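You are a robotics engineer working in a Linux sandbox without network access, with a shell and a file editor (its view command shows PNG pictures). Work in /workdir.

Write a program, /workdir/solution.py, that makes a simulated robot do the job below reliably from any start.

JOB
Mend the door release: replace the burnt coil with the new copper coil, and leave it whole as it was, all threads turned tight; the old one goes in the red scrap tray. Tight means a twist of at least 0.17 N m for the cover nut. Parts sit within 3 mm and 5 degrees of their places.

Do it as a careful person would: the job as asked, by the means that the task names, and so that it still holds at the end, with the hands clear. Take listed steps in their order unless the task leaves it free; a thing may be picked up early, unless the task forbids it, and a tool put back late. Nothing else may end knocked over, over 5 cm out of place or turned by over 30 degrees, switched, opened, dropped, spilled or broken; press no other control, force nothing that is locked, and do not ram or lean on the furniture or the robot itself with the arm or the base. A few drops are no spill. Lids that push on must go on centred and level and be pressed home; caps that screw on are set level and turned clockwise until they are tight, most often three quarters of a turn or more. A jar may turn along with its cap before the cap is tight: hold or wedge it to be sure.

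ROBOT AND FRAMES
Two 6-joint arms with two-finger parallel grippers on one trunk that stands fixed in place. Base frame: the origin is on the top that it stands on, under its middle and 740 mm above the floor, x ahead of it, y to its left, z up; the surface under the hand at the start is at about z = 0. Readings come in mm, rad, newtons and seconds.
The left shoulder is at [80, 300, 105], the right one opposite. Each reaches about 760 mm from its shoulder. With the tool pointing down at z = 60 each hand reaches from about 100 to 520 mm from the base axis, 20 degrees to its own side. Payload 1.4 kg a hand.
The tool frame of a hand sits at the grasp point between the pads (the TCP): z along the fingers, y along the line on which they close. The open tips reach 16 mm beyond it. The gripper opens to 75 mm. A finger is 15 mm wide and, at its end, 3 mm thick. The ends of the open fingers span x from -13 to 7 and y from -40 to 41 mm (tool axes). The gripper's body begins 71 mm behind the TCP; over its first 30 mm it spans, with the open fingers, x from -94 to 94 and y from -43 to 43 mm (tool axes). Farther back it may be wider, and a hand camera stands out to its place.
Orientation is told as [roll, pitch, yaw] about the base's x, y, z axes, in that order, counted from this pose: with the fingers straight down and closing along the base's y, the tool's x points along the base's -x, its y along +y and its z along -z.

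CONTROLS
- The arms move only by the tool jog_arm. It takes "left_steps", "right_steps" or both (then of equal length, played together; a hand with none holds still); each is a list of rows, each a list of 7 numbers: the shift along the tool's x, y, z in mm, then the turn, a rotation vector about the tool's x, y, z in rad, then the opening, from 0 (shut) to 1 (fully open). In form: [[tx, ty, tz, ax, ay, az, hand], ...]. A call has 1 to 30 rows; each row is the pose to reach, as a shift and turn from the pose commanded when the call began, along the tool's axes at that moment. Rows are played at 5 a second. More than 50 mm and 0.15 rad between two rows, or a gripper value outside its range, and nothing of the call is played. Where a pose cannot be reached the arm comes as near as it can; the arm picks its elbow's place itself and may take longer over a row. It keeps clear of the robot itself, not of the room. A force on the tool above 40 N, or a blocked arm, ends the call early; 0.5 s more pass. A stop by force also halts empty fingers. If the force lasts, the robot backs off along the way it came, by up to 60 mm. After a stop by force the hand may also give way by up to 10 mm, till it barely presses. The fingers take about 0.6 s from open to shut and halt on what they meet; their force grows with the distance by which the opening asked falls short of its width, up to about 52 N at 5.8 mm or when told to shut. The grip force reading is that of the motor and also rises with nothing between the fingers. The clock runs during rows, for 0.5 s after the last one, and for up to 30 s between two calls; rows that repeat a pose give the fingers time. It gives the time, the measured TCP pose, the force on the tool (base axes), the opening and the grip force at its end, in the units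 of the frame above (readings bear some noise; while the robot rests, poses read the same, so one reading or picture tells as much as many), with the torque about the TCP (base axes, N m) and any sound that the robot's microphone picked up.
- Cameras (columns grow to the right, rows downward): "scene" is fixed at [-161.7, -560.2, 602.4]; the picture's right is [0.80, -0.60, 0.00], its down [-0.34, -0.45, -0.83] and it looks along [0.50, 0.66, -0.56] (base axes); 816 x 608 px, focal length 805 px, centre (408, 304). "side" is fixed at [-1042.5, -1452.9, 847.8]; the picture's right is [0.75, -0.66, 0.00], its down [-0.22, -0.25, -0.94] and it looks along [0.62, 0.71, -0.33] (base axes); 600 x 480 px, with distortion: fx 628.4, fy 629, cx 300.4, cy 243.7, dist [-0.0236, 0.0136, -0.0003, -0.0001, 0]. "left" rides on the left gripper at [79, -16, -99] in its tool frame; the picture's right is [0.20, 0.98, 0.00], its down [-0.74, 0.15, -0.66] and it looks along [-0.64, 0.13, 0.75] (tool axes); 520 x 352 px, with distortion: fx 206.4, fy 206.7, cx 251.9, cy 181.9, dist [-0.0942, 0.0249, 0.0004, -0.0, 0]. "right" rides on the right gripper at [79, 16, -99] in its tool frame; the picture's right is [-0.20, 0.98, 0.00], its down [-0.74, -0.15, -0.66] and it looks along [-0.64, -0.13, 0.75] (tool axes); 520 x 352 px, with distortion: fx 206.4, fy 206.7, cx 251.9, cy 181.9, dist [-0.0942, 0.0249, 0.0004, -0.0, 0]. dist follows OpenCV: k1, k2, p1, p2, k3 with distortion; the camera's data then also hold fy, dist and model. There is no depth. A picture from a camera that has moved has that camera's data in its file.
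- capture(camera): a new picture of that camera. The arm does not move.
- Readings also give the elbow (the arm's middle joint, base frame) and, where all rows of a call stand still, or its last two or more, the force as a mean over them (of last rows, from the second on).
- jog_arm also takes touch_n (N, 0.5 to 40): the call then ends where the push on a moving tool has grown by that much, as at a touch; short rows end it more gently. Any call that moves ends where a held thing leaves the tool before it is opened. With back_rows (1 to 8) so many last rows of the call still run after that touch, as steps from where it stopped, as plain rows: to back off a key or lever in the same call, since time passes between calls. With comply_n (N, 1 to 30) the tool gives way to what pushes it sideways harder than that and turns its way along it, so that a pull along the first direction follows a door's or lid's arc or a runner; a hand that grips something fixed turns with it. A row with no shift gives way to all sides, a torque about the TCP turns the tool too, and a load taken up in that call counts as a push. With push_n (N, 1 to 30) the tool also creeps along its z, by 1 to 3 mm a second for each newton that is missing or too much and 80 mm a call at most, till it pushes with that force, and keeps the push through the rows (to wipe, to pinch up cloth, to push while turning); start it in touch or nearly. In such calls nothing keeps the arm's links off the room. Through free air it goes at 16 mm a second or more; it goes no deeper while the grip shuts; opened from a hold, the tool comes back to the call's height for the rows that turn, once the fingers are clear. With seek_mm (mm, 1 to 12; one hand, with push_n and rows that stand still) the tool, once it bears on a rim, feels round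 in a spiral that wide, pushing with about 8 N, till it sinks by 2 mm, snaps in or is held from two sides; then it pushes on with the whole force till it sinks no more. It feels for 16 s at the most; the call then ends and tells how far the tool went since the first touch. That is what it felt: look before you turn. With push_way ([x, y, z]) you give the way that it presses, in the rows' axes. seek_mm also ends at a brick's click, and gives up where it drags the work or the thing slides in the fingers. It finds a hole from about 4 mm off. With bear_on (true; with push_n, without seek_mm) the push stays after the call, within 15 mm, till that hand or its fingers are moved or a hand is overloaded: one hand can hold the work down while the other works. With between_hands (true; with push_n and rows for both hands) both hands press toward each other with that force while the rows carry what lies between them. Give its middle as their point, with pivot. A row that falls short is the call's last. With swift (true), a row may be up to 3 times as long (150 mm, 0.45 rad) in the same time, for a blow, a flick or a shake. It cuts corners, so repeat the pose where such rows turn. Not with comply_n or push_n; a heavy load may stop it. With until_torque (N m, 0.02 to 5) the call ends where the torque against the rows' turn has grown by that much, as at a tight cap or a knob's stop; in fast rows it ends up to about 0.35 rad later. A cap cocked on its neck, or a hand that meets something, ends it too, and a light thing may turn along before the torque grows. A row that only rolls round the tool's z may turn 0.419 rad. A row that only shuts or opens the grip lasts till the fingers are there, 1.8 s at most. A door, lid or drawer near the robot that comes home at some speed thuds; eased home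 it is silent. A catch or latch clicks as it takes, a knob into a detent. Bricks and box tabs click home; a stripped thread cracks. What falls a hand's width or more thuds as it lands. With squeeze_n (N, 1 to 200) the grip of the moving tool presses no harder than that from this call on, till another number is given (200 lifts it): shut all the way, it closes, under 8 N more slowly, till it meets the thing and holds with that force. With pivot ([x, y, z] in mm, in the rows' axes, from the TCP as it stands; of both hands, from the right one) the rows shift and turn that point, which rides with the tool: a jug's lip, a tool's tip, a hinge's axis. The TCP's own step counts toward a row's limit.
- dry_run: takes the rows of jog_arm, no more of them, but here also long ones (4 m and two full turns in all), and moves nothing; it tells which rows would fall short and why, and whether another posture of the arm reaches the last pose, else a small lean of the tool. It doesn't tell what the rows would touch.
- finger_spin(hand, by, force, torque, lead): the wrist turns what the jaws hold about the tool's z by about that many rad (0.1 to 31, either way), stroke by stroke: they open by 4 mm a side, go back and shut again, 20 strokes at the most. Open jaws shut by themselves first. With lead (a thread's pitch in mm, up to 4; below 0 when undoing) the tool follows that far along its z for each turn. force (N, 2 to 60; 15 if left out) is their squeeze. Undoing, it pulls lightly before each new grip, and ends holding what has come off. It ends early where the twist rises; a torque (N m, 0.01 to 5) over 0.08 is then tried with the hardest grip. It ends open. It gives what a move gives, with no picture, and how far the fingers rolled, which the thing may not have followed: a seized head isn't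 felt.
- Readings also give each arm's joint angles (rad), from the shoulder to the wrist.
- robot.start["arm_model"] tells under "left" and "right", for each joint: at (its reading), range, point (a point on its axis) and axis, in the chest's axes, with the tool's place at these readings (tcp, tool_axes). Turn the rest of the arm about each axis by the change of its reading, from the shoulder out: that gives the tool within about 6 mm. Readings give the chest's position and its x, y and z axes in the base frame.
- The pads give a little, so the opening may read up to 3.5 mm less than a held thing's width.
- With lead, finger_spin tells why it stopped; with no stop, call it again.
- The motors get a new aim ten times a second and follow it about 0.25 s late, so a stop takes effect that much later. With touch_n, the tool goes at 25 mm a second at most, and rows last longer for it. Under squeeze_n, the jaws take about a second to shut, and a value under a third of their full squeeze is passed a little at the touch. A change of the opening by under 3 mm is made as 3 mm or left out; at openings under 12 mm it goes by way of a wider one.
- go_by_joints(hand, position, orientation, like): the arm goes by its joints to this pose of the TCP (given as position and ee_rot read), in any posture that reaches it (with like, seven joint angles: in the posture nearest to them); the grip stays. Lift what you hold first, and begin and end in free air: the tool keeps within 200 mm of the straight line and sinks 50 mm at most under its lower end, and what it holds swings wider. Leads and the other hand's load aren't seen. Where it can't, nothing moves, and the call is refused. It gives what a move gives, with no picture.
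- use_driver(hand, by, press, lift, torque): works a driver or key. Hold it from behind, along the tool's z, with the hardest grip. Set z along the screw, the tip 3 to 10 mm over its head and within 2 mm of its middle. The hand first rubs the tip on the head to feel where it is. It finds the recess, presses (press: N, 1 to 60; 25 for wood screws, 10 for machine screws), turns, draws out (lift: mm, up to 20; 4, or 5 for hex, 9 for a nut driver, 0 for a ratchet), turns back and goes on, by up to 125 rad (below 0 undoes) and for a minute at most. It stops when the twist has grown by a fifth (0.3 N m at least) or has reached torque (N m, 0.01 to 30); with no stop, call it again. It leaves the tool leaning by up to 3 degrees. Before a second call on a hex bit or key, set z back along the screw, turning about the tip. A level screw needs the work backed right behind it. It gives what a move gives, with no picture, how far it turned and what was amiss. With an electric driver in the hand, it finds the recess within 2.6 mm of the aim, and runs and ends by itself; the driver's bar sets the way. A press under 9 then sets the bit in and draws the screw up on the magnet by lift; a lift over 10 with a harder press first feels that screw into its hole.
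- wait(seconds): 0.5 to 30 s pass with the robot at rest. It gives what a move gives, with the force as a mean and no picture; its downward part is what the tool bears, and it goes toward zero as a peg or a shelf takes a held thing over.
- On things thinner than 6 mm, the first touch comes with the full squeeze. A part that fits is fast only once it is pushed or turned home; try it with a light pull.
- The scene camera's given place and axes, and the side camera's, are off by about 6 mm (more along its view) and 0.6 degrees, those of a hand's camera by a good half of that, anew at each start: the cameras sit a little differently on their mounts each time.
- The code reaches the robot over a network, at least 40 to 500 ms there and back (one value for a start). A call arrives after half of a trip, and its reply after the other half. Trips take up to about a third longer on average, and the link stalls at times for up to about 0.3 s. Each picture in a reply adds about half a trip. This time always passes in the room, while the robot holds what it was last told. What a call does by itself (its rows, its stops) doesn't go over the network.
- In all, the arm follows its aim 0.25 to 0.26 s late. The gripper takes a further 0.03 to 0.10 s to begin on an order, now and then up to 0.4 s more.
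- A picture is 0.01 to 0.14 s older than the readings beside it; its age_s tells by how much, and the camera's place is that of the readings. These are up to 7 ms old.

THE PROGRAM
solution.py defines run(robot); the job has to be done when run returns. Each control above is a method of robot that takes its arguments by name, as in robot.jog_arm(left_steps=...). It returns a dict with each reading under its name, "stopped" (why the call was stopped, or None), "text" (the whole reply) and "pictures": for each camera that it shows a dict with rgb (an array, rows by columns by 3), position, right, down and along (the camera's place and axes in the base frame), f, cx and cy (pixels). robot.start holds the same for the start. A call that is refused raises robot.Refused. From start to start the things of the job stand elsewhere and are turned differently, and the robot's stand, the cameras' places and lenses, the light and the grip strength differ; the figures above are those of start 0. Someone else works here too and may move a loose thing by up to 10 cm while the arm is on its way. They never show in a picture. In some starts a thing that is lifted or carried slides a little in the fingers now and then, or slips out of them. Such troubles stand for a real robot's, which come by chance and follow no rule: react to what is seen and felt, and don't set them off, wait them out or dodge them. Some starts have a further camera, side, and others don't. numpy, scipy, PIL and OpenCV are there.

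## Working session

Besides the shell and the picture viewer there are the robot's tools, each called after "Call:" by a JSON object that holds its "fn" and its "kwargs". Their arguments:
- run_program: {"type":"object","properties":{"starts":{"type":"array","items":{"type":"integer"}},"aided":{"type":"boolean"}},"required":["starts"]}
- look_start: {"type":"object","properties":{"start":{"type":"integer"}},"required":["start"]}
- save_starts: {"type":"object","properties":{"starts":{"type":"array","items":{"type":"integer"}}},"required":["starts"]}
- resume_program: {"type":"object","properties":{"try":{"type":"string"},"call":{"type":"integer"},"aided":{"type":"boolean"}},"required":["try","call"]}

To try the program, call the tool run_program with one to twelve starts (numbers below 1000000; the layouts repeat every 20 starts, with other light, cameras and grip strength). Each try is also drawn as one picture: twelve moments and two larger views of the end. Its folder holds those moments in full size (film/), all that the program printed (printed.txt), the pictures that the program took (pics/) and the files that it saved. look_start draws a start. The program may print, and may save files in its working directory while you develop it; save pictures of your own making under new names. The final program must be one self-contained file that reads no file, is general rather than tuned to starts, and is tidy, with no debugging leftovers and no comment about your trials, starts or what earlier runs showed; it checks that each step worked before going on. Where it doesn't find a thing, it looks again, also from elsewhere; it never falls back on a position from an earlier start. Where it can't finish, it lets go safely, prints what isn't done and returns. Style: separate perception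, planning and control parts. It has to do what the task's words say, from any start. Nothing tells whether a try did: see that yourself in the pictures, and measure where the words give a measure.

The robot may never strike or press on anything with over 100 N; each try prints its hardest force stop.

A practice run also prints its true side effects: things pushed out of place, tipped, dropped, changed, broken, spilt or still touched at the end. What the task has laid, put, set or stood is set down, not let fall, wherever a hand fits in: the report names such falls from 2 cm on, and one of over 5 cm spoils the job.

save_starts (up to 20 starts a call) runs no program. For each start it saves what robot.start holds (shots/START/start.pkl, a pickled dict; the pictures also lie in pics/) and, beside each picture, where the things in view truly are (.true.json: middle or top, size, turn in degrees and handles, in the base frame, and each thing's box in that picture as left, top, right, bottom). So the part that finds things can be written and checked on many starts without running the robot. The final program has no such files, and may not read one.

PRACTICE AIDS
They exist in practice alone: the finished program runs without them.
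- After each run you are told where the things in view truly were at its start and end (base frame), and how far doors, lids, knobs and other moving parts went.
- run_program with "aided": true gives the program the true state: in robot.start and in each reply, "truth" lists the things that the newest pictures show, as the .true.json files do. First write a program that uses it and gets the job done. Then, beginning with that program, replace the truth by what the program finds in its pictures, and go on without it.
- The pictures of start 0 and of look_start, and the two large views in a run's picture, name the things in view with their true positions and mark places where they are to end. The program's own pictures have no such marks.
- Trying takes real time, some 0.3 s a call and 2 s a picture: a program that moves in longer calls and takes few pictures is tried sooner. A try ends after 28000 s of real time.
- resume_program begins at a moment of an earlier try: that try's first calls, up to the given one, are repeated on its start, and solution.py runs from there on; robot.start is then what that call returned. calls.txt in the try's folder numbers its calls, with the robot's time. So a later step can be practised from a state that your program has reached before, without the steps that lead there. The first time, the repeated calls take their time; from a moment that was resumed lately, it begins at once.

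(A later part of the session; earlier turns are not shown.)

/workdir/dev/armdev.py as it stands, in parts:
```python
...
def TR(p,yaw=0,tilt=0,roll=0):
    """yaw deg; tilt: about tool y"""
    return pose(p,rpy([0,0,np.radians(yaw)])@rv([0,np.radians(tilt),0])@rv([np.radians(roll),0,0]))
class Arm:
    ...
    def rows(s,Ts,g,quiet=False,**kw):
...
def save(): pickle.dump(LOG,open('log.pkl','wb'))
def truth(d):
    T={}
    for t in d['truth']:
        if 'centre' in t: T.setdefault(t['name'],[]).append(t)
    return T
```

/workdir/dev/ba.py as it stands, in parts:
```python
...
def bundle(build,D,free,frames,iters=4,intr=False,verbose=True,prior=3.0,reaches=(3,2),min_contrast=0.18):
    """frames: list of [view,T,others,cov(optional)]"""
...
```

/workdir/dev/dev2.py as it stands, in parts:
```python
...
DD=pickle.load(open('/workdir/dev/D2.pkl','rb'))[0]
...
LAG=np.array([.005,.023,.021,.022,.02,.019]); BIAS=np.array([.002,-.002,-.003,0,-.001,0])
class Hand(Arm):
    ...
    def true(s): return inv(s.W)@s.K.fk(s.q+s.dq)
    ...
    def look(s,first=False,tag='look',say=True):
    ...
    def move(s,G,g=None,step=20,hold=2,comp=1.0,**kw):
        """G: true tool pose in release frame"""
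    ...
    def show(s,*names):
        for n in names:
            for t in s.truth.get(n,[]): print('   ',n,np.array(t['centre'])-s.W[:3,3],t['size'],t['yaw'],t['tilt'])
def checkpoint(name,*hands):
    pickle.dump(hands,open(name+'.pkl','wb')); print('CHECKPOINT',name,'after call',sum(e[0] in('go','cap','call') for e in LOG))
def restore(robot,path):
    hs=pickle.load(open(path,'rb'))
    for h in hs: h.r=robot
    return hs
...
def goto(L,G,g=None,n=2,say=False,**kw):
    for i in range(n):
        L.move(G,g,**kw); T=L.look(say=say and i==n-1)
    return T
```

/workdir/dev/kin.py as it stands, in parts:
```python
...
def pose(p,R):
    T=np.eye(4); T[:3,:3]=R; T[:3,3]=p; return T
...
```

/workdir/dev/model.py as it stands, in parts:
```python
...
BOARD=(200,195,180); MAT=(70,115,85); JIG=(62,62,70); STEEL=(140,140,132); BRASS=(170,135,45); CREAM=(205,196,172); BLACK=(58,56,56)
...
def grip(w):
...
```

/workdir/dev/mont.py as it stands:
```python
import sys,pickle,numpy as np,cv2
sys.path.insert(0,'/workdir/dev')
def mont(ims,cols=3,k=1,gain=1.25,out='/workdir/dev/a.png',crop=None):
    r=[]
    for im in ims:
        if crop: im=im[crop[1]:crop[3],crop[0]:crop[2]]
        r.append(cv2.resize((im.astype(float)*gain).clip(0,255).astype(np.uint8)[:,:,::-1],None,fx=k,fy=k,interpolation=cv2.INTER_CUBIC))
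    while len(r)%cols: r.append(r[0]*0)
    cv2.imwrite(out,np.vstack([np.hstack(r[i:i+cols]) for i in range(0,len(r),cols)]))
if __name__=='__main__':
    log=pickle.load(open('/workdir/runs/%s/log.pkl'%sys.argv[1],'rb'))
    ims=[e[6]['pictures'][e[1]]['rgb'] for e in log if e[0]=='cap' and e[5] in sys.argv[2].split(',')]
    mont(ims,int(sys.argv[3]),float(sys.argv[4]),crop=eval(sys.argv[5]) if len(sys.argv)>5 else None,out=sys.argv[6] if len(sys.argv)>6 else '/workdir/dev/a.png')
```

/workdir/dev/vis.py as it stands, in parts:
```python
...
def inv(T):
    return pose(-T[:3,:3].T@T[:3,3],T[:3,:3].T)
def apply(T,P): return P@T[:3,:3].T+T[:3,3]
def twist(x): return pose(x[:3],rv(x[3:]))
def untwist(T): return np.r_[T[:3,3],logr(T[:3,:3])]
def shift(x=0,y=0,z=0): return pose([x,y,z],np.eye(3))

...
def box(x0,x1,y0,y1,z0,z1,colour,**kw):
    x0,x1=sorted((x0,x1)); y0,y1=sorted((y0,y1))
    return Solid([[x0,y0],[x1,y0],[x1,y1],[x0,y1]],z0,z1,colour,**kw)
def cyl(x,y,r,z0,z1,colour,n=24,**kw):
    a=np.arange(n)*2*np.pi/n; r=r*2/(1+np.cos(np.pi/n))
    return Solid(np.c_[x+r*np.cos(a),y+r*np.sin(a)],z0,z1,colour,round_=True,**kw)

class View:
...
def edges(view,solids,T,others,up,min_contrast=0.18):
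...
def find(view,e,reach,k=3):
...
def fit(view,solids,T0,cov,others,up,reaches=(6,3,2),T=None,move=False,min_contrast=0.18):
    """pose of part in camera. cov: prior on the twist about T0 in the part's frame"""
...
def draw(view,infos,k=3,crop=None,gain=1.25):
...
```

View /workdir/dev/a.png

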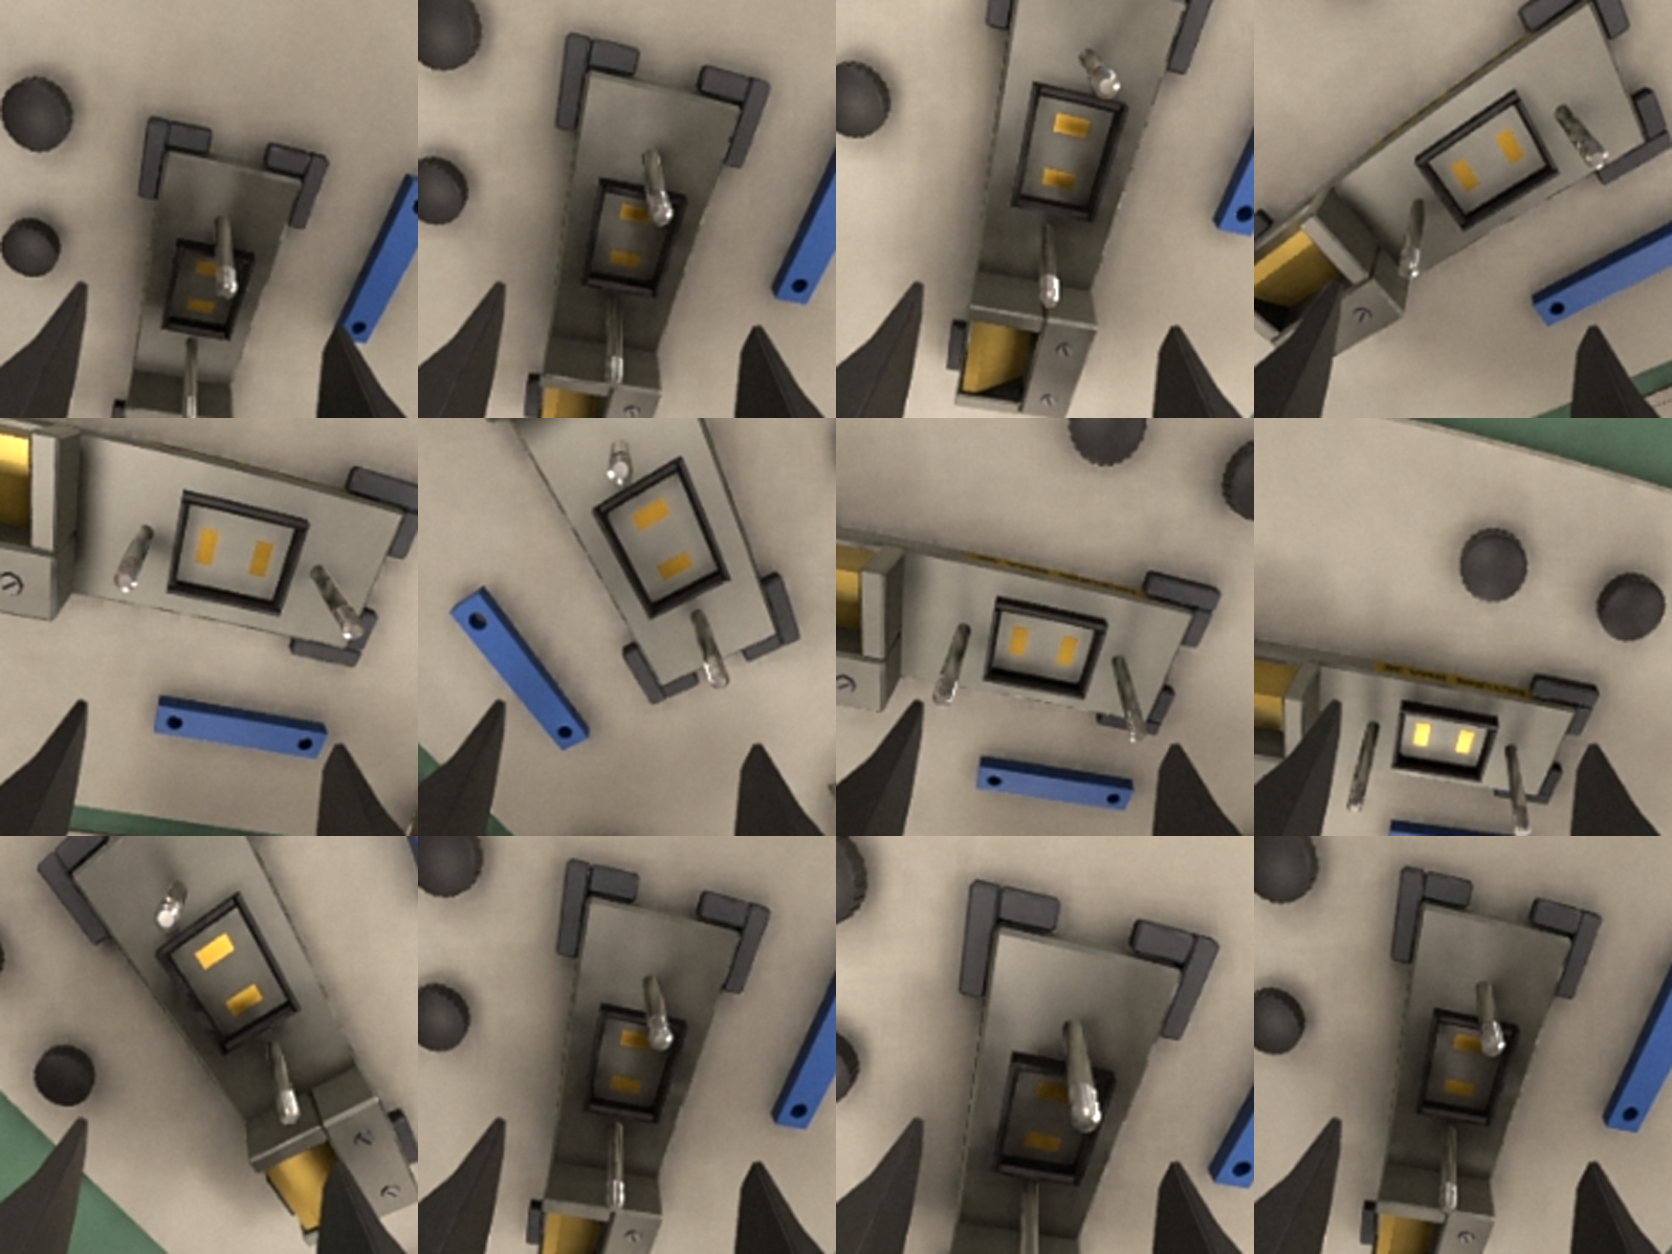

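View /workdir/dev/b.png

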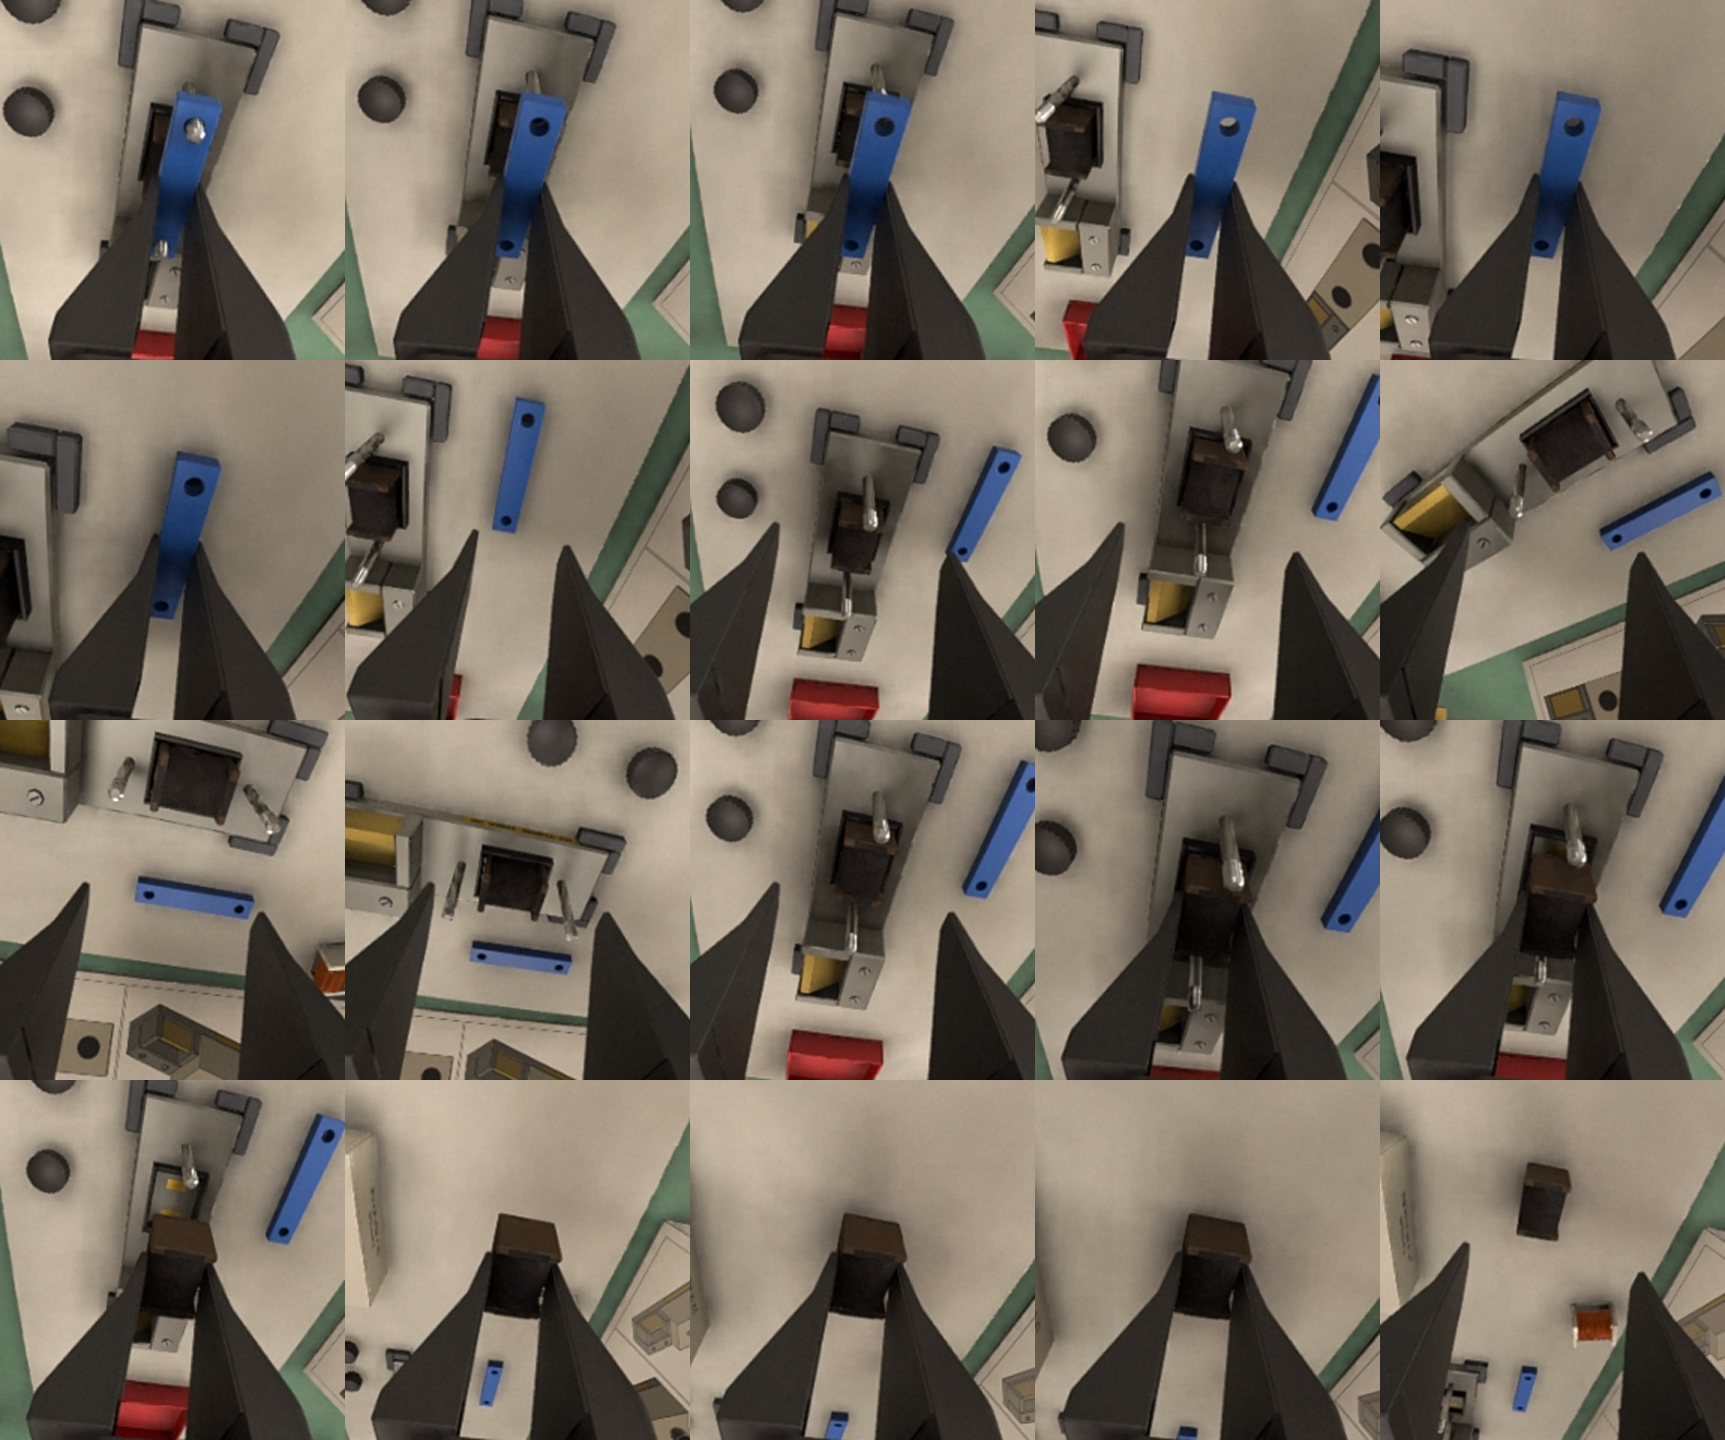

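```bash
cd /workdir; cat > solution.py <<'E'
import sys; sys.path.insert(0,'/workdir/dev')
from dev2 import *
def run(robot):
  try:
    L,=restore(robot,'/workdir/runs/011_start4/c.pkl')
    c=np.array([117,153.])
    def at(c,yaw,z,back,tag):
        a=np.radians(yaw); p=[c[0]+back*np.cos(a),c[1]+back*np.sin(a),z]
        L.move(TR(p,yaw)); L.look(say=True,tag=tag)
    for yaw,z,b in ((-135,90,0),(-90,70,0),(-45,70,0),(16,70,0),(60,70,0),(75,70,-20),(16,70,-30),(16,60,20),(-74,60,20),(-74,60,-20),(-135,60,-20)):
        at(c,yaw,z,b,'new')
    at(c,16,80,0,'x')
    goto(L,TR([117,153,60],16),0.7,say=True)
    goto(L,TR([117,153,40],16),say=True)
    L.rows([L.C]*6,0.0,squeeze_n=20); L.look(tag='newheld'); L.show('copper coil')
    L.move(TR([117,153,110],16)); L.look(tag='newheld')
    L.move(TR([0,0,110],-90)); L.look(tag='newheld'); L.show('copper coil')
    L.move(TR([0,0,85],-90)); L.look(tag='newheld'); L.show('copper coil')
    L.move(TR([0,0,66],-90)); L.look(tag='newheld'); L.show('copper coil')
  finally: 
    checkpoint('c',L); save()
E
python - <<'E'
import json
for s in range(20):
    t=json.load(open('/workdir/shots/%d/pics/000_scene.true.json'%s))['things']
    print(s,[(x['centre'],x['yaw']) for x in t if x['name']=='copper coil'],end='; ')
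E
```

```text
0 [([308.0, 304.0, 22.0], 171.0)]; 1 [([306.0, 328.0, 22.0], 24.0)]; 2 [([276.0, 381.0, 22.0], 120.0)]; 3 [([400.0, 200.0, 22.0], 166.0)]; 4 [([402.0, 213.0, 22.0], 16.0)]; 5 [([452.0, 192.0, 22.0], -179.0)]; 6 [([288.0, 269.0, 22.0], -109.0)]; 7 [([264.0, 230.0, 22.0], -136.0)]; 8 [([250.0, 366.0, 22.0], 122.0)]; 9 [([443.0, 231.0, 22.0], -23.0)]; 10 [([447.0, 262.0, 22.0], -38.0)]; 11 [([329.0, 367.0, 22.0], 131.0)]; 12 [([258.0, 182.0, 22.0], -66.0)]; 13 [([452.0, -12.0, 22.0], 99.0)]; 14 [([382.0, 268.0, 22.0], 47.0)]; 15 [([344.0, 352.0, 22.0], 146.0)]; 16 [([445.0, 121.0, 22.0], -168.0)]; 17 [([377.0, 386.0, 22.0], 54.0)]; 18 [([253.0, 291.0, 22.0], -177.0)]; 19 [([327.0, 312.0, 22.0], -102.0)]; 
```

Call:
{"fn": "resume_program", "kwargs": {"try": "011_start4", "call": 502, "aided": true}}

```text
start 4: the program ran to its end; ended at 1096 s after 43 calls; force stops 0; side effects: release coil is still touched; picture: runs/012_start4/film.png
truly, at the start (base frame, mm): copper coil middle [402.0, 213.0, 22.0], turned 16.0 degrees; release cover middle [285.0, 60.0, 41.0], turned -90.0 degrees; cover nut middle [285.0, 92.0, 70.0], turned -90.0 degrees; cover nut middle [285.0, 28.0, 70.0], turned -90.0 degrees; red scrap tray top [305.0, -215.0, 12.0], turned -90.0 degrees; red scrap tray middle [305.0, -215.0, 22.0], turned -90.0 degrees; yellow duster middle [567.0, -372.0, 21.0], its own corners [[652.0, -328.0, 1.0], [613.0, -416.0, 1.0], [617.0, -401.0, 3.0], [511.0, -282.0, 1.0]], 22% lying open; release leaflet middle [560.0, 101.0, 133.0], turned -89.0 degrees; orange t-shirt middle [567.0, 483.0, 44.0], its own corners (two of the hem, then the upper outer ends) [[473.0, 475.0, 4.0], [577.0, 502.0, 2.0], [486.0, 354.0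, 12.0], [498.0, 542.0, 1.0]], the middle of its top edge [677.0, 451.0, 4.0], 12% lying open; repair board middle [305.0, 50.0, 8.0], turned -90.0 degrees; release body middle [285.0, 30.0, 40.0], turned -90.0 degrees
truly, at the end (base frame, mm): copper coil middle [285.0, 59.0, 41.0], turned -89.0 degrees; coil retainer middle [363.0, 83.0, 13.0], turned -89.0 degrees; release cover middle [229.0, 276.0, 29.0], turned -89.0 degrees; cover nut middle [210.0, 118.0, 16.0], turned -95.0 degrees; cover nut middle [207.0, 63.0, 16.0], turned -39.0 degrees; burnt coil middle [339.0, 311.0, 22.0], turned -90.0 degrees; red scrap tray top [305.0, -215.0, 12.0], turned -90.0 degrees; repair board middle [305.0, 50.0, 8.0], turned -90.0 degrees; release body middle [284.0, 29.0, 40.0], turned -90.0 degrees; red scrap tray middle [305.0, -215.0, 22.0], turned -90.0 degrees; yellow duster middle [567.0, -372.0, 21.0], its own corners [[652.0, -328.0, 1.0], [613.0, -416.0, 1.0], [617.0, -401.0, 3.0], [511.0, -282.0, 1.0]], 22% lying open; release leaflet middle [561.0, 100.0, 133.0], turned -89.0 degrees
look [120.8 155.1  92. ] [   0.1    0.3 -135.1] jump [-2.3  0.6 -1.3] good 0.68 n 72
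look [122.6 149.9  73.3] [  1.2  -0.5 -90. ] jump [ 1.6 -1.1  2.6] good 1.00 n 47
look [114.7 156.7  72.6] [  0.1   0.8 -44.7] jump [-1.5  4.2  1.1] good 0.77 n 122
look [117.2 149.3  66.3] [-0.2  0.2 15.8] jump [-0.1 -1.7 -1.4] good 0.96 n 54
look [117.4 150.8  66.9] [ 0.2  0.  59.7] jump [ 0.2 -1.2 -0.2] good 0.64 n 63
look [114.1 135.7  68.1] [-0.  -0.1 75.5] jump [0.7 3.1 0.2] good 0.71 n 103
look [ 90.3 144.   71.4] [-0.2 -0.1 16.2] jump [ 1.3 -0.6  0.3] good 0.92 n 57
look [134.8 157.6  60.1] [-0.   0.  15.3] jump [-0.7 -1.  -1.4] good 0.98 n 53
look [122.  134.3  57.4] [ -0.3   0.3 -74.2] jump [-0.8  2.3  0.5] good 0.94 n 76
look [113.9 172.1  59.8] [  0.    0.  -74.2] jump [-0.5 -0.2  1.2] good 0.93 n 58
look [134.3 162.5  58.6] [   0.3    0.2 -135.9] jump [ 0.8 -1.7 -0. ] good 0.77 n 30
look [113.4 151.6  76.6] [ 0.2  1.3 16.3] jump [ 0.4 -0.9 -0.8] good 0.98 n 57
look [116.2 152.   58.5] [-0.1  0.1 15.8] jump [ 0.5 -0.   0.3] good 0.92 n 51
look [118.1 151.5  43.6] [-0.2 -0.1 15.8] jump [ 0.6  0.1 -0.1] good 0.89 n 45
left t 1081.9 cmd [403.9 213.3  46. ] err [-1.5  0.  -2.3] dq [ 0.001  0.001  0.008 -0.005 -0.    -0.003] F [-2.1  0.3  0.2] w 25.8 None []
look [117.3 152.2  43.9] [-0.  -0.  15.8] jump [-0.4  0.4 -0.2] good 0.95 n 44
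    copper coil [117. 153.  22.] [36.0, 26.0, 28.0] 16.0 0
look [117.5 151.4 108.6] [ 0.2  0.4 15.7] jump [-0.  -0.2 -0.1] good 0.95 n 73
look [  1.5  -4.7 105.3] [  0.1   0.2 -90.7] jump [-0.2 -2.2 -1. ] good 0.79 n 174
    copper coil [ 1. -5. 83.] [36.0, 26.0, 28.0] -90.0 1
look [-0.9 -1.9 80.9] [ -0.6   0.3 -90.1] jump [-0.9 -1.1  0.3] good 0.71 n 164
    copper coil [-1. -2. 58.] [36.0, 26.0, 28.0] -90.0 1
look [ 0.6 -1.3 63.6] [ -0.1  -0.3 -89.8] jump [-0.6 -0.5  0.1] good 0.73 n 159
    copper coil [ 0. -1. 41.] [36.0, 26.0, 28.0] -89.0 0
CHECKPOINT c after call 43
```

```bash
cd /workdir; cat > dev/t13.py <<'E'
import sys; sys.path.insert(0,'/workdir/dev')
from dev2 import *
from mont import mont
log=pickle.load(open('/workdir/runs/012_start4/log.pkl','rb'))
ims=[]
for e in log:
    if e[0]=='pose' and log[e[1]][5] in('new','newheld'):
        c=log[e[1]]; v=View(c[6]['pictures']['left']); t=truth(c[6])['copper coil'][0]['centre']
        uv=v.pix(apply(e[2],np.array([t])-[285,60,0]))[0].astype(int)
        im=np.pad(v.rgb,((60,60),(60,60),(0,0))); ims.append(im[uv[1]+10:uv[1]+110,uv[0]+10:uv[0]+110])
mont(ims,4,4)
E
python dev/t13.py
```

```text
(no output)
```

View /workdir/dev/a.png

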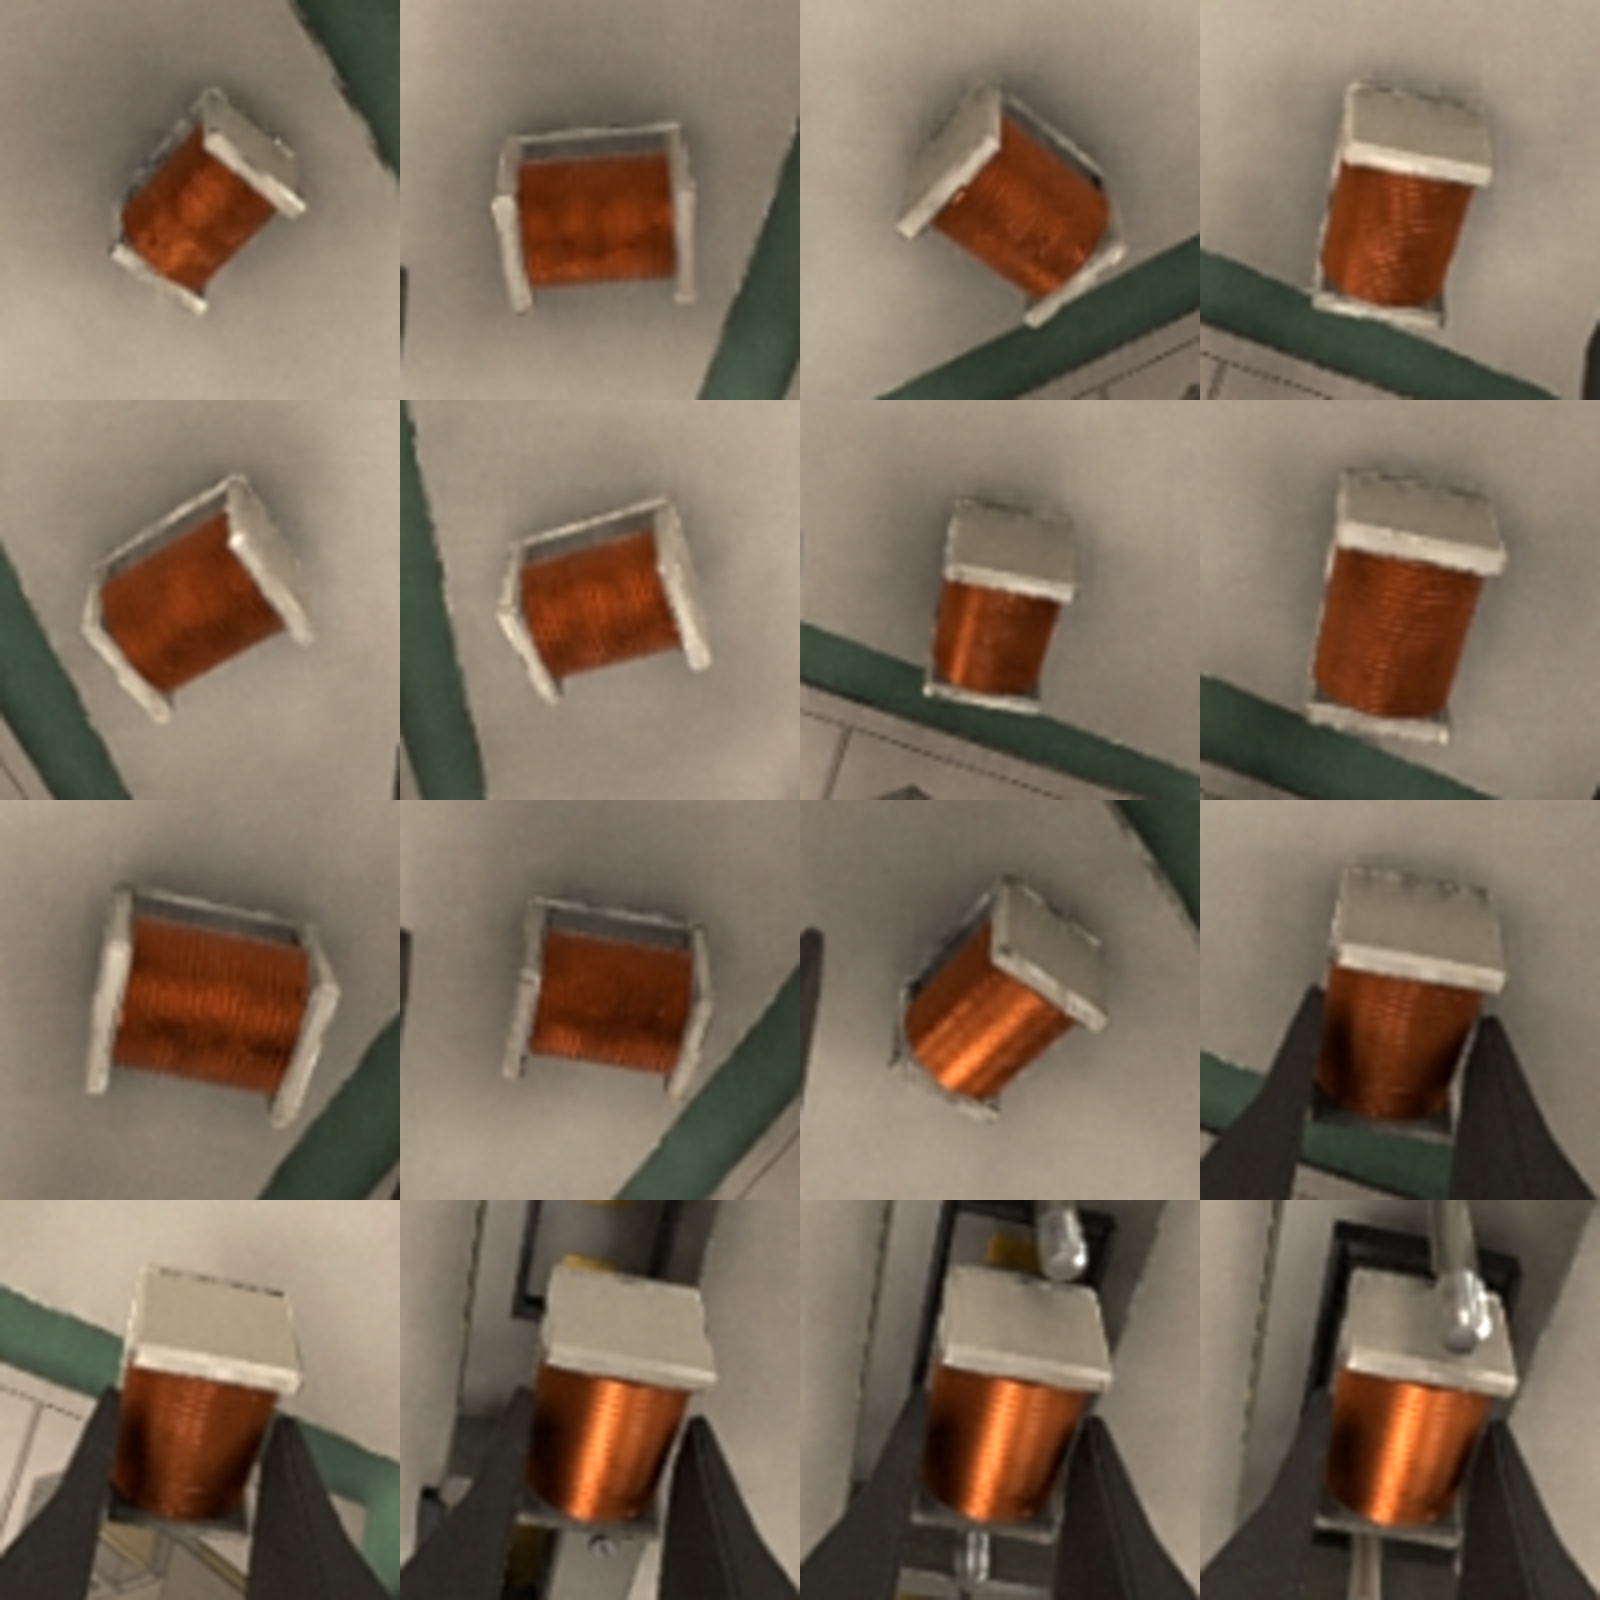

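```bash
cd /workdir
cat > dev/t14.py <<'E'
import sys; sys.path.insert(0,'/workdir/dev')
from dev2 import *
from ba import bundle
from mont import mont
BLUE=(55,95,180); GOLD=(215,160,50); COPPER=(150,65,25); WHITE=(200,192,175)
def fr(x,y,z,a): return pose([x,y,z],rv([0,0,np.radians(a)]))
D=dict(DD); D.update(bx0=-115,bx1=155,by0=-360,by1=340,ox=-.5,oy=-.5,oa=0,fx=16,fy=21,fxi=13.7,fyi=18.7,fz=26,gx=6,gy0=6,gy1=12,sr=3,sy=32,
   rx=78,ry=23,ra=1,rw=8,rl=41,rz=18,rh=3.8,rhy=32,jxi=11.2,n1x=-75,n1y=58,n2x=-78,n2y=3,nz0=13.6,nz1=23,nr=11.8,nr2=7.8)
def build(D,ref=None):
    globals().update(D); S=[]
    def B(*a,**k):
        if ref: k['counts']=ref[len(S)].counts
        S.append(box(*a,**k))
    def C(*a,**k):
        if ref: k['counts']=ref[len(S)].counts
        S.append(cyl(*a,**k))
    B(bx0-60,bx1+25,by0-60,by1+60,-5,0,MAT,trust=0,step=500)
    B(bx0,bx1,by0,by1,0,8,BOARD,step=6)
    for s in (-1,1):
        B(s*jx0,s*jx1,jy0,jy1,8,jz,JIG); B(s*jx0,s*jx1,jy2,jy3,8,jz,JIG)
        B(s*jxi,s*jx0,jy0,jyi0,8,jz,JIG); B(s*jxi,s*jx0,jyi1,jy3,8,jz,JIG)
    F=fr(ox,oy,0,oa)
    B(-px,px,py0,py1,8,20,STEEL,trust=.6,frame=F)
    B(hx0,hx,hy0,hy1,20,hz,STEEL,trust=.6,frame=F); B(hx0,hx,hy2,hy3,20,hz,STEEL,trust=.6,frame=F); B(hx,hx1,hy4,hy5,20,hz2,STEEL,trust=.6,frame=F)
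    B(kx0,kx0+8,hy1,hy2,20,kz,BRASS,trust=-1,frame=F); B(kx0+8,hx,hy1,hy2,20,kz-2,BRASS,trust=-1,frame=F)
    for s in (-1,1):
        B(s*fxi,s*fx,-fy,fy,20,fz,(45,45,48),frame=F); B(-fxi,fxi,s*fyi,s*fy,20,fz,(45,45,48),frame=F)
        B(-gx,gx,s*gy0,s*gy1,20,20.1,GOLD,frame=F,step=1.5)
        C(0,s*sy,sr,20,72,STEEL,frame=F,trust=-1,n=12)
    F=fr(rx,ry,0,ra)
    B(-rw,rw,-rl,rl,8,rz,BLUE,frame=F)
    for s in (-1,1): C(0,s*rhy,rh,rz-1,rz+.02,(20,30,60),frame=F,n=16)
    for x,y in ((n1x,n1y),(n2x,n2y)):
        C(x,y,nr,nz0,nz1,BLACK); C(x,y,nr2,8,nz0,BLACK)
    return S
if __name__=='__main__':
    log=pickle.load(open('/workdir/runs/011_start4/log.pkl','rb')); frames=[]
    for e in log:
        if e[0]=='pose' and log[e[1]][5]=='pocket':
            c=log[e[1]]; frames.append([View(c[6]['pictures']['left']),e[2],[(grip(e[4]),inv(e[3]))]])
    D=bundle(build,D,'bx0 bx1 ox oy oa fx fy fxi fyi fz gx gy0 gy1 rx ry ra rw rl rz rh rhy jx0 jx1 jz jxi jy2 jy3 jyi1 px py1 hx0 hx hx1 hy0 hy1 hy2 hy3 hy5 hz hz2 n1x n1y n2x n2y nr nz0 nz1'.split(),frames,5,prior=1.0)
    pickle.dump(D,open('/workdir/dev/D3.pkl','wb'))
    S=build(D); ims=[]
    for f in frames[::2]:
        T,C,info=fit(f[0],S,f[1],np.eye(6),f[2],f[1][:3,2],(2,)); info['e']=edges(f[0],S,T,f[2],T[:3,2]); info['ok']=find(f[0],info['e'],1)[1].max(1)
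        ims.append(draw(f[0],[info],3,(150,20,350,220)))
    cv2.imwrite('/workdir/dev/a.png',np.vstack([np.hstack(ims[:3]),np.hstack(ims[3:])]))
E
time python dev/t14.py
```

```text
0 [0.79, 0.311] 
1 [0.878, 0.227] 
2 [0.889, 0.208] 
3 [0.89, 0.201] 
4 [0.891, 0.199] 
bx0=-114.98(0.13), bx1=153.74(0.23), ox=-0.24(0.04), oy=-0.20(0.15), oa=0.02(0.05), fx=16.53(0.03), fy=21.56(0.04), fxi=13.59(0.03), fyi=18.63(0.04), fz=27.09(0.11), gx=6.04(0.05), gy0=7.01(0.05), gy1=13.09(0.05), rx=78.61(0.10), ry=23.81(0.17), ra=0.64(0.06), rw=7.78(0.03), rl=41.20(0.07), rz=17.09(0.09), rh=3.52(0.05), rhy=32.17(0.08), jx0=27.02(0.10), jx1=35.66(0.05), jz=14.94(0.13), jxi=11.23(0.07), jy2=33.84(0.18), jy3=63.93(0.20), jyi1=54.73(1.00), px=26.85(0.05), py1=55.54(0.08), hx0=-26.82(0.11), hx=5.80(0.17), hx1=26.86(0.15), hy0=-115.33(0.25), hy1=-107.00(0.23), hy2=-63.61(0.72), hy3=-56.34(0.17), hy5=-56.13(0.18), hz=47.45(0.24), hz2=46.83(0.25), n1x=-74.88(0.09), n1y=58.63(0.20), n2x=-78.39(0.10), n2y=3.02(0.16), nr=11.94(0.03), nz0=13.99(0.18), nz1=22.95(0.14)
real	0m7.666s
user	0m12.100s
sys	0m0.104s
```

View /workdir/dev/a.png

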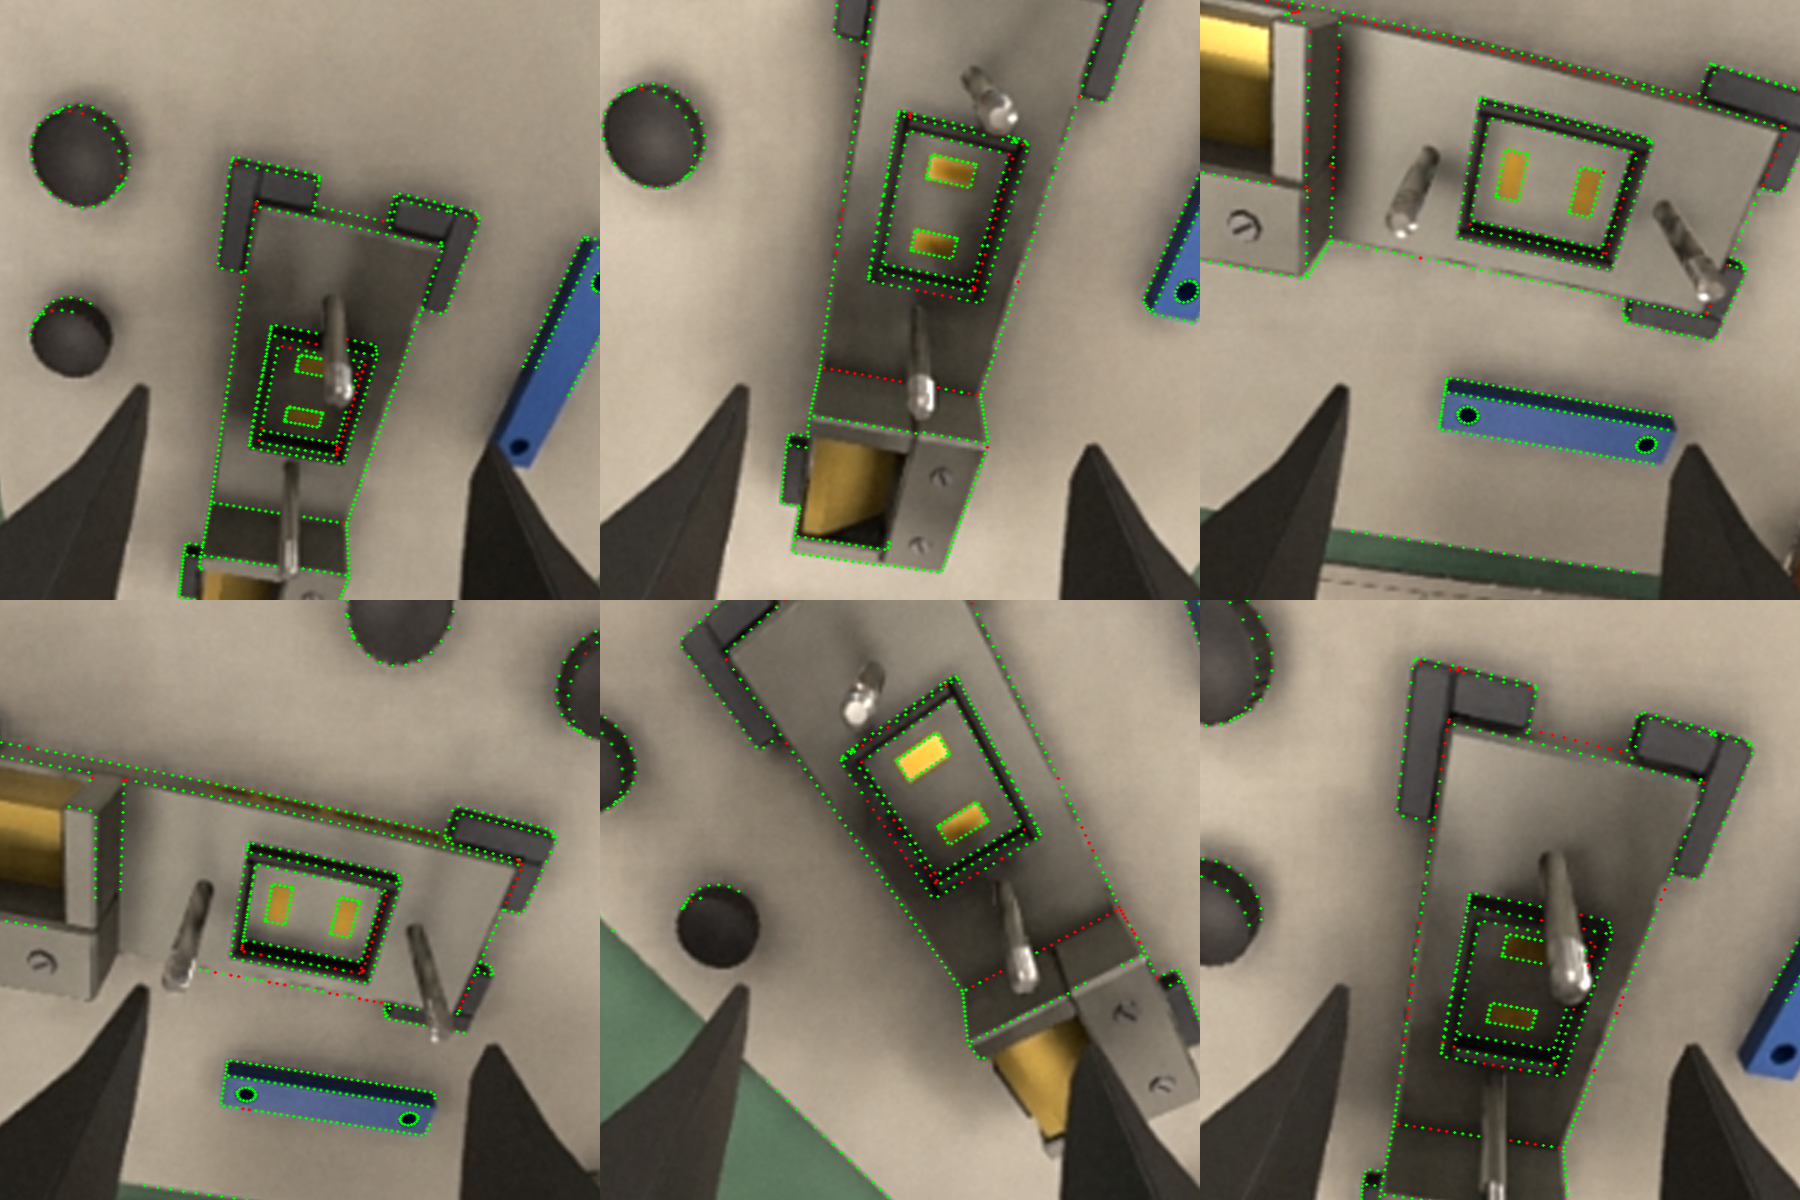

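```bash
cd /workdir
cat >> dev/dev2.py <<'E'
def jrows(L,Q,g=None,**kw):
    Ts=[L.K.fk(q) for q in Q]; full=[]; P=L.C
    for T in Ts:
        D=untwist(inv(P)@T); k=int(np.ceil(max(np.linalg.norm(D[:3])/48,np.linalg.norm(D[3:])/.145,1e-6)))
        full+=[P@twist(D*i/k) for i in range(1,k+1)]; P=T
    for i in range(0,len(full),30): d=L.rows(full[i:i+30],L.g if g is None else g,quiet=True,**kw)
    return d
E
cat > solution.py <<'E'
import sys; sys.path.insert(0,'/workdir/dev')
from dev2 import *
import t14
def run(robot):
  try:
    L,=restore(robot,'/workdir/runs/012_start4/c.pkl')
    L.parts=t14.build(pickle.load(open('/workdir/dev/D3.pkl','rb')))
    L.extra=[([box(-21,21,-16,16,6,39,(1,1,1),trust=-1)],np.eye(4))]
    G=TR([0,0,70],-90)
    qT=L.K.ik(L.W@G,L.q)-L.dq; up=L.K.ik(L.W@shift(0,0,15)@G,L.q)-L.dq
    D=qT-up; print(D); D[[0,4,5]]=[.02,-.02,.02]; D=np.sign(D)*np.maximum(np.abs(D),.02); sg=np.sign(D)
    rng=np.random.default_rng(0)
    for n in (3,6,14):
      print('n',n)
      for i in range(7):
        c=np.zeros(6) if i<3 else rng.normal(0,.003,6)
        q0=qT-D+c+BIAS
        jrows(L,[q0-LAG*sg]*3+[q0+LAG*sg]+[q0+LAG*sg+D*k/n for k in range(1,n+1)]+[q0+LAG*sg+D]*2)
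        T=L.look(say=False); want=inv(L.W)@L.K.fk(L.K.ik(L.W@G,L.q)+c)
        print(np.round((L.q-qT-c)*1000,1),np.round(T[:3,3]-want[:3,3],1),np.round(L.dq*1000,1))
  finally: 
    checkpoint('c',L); save()
E
```

```text
(no output)
```

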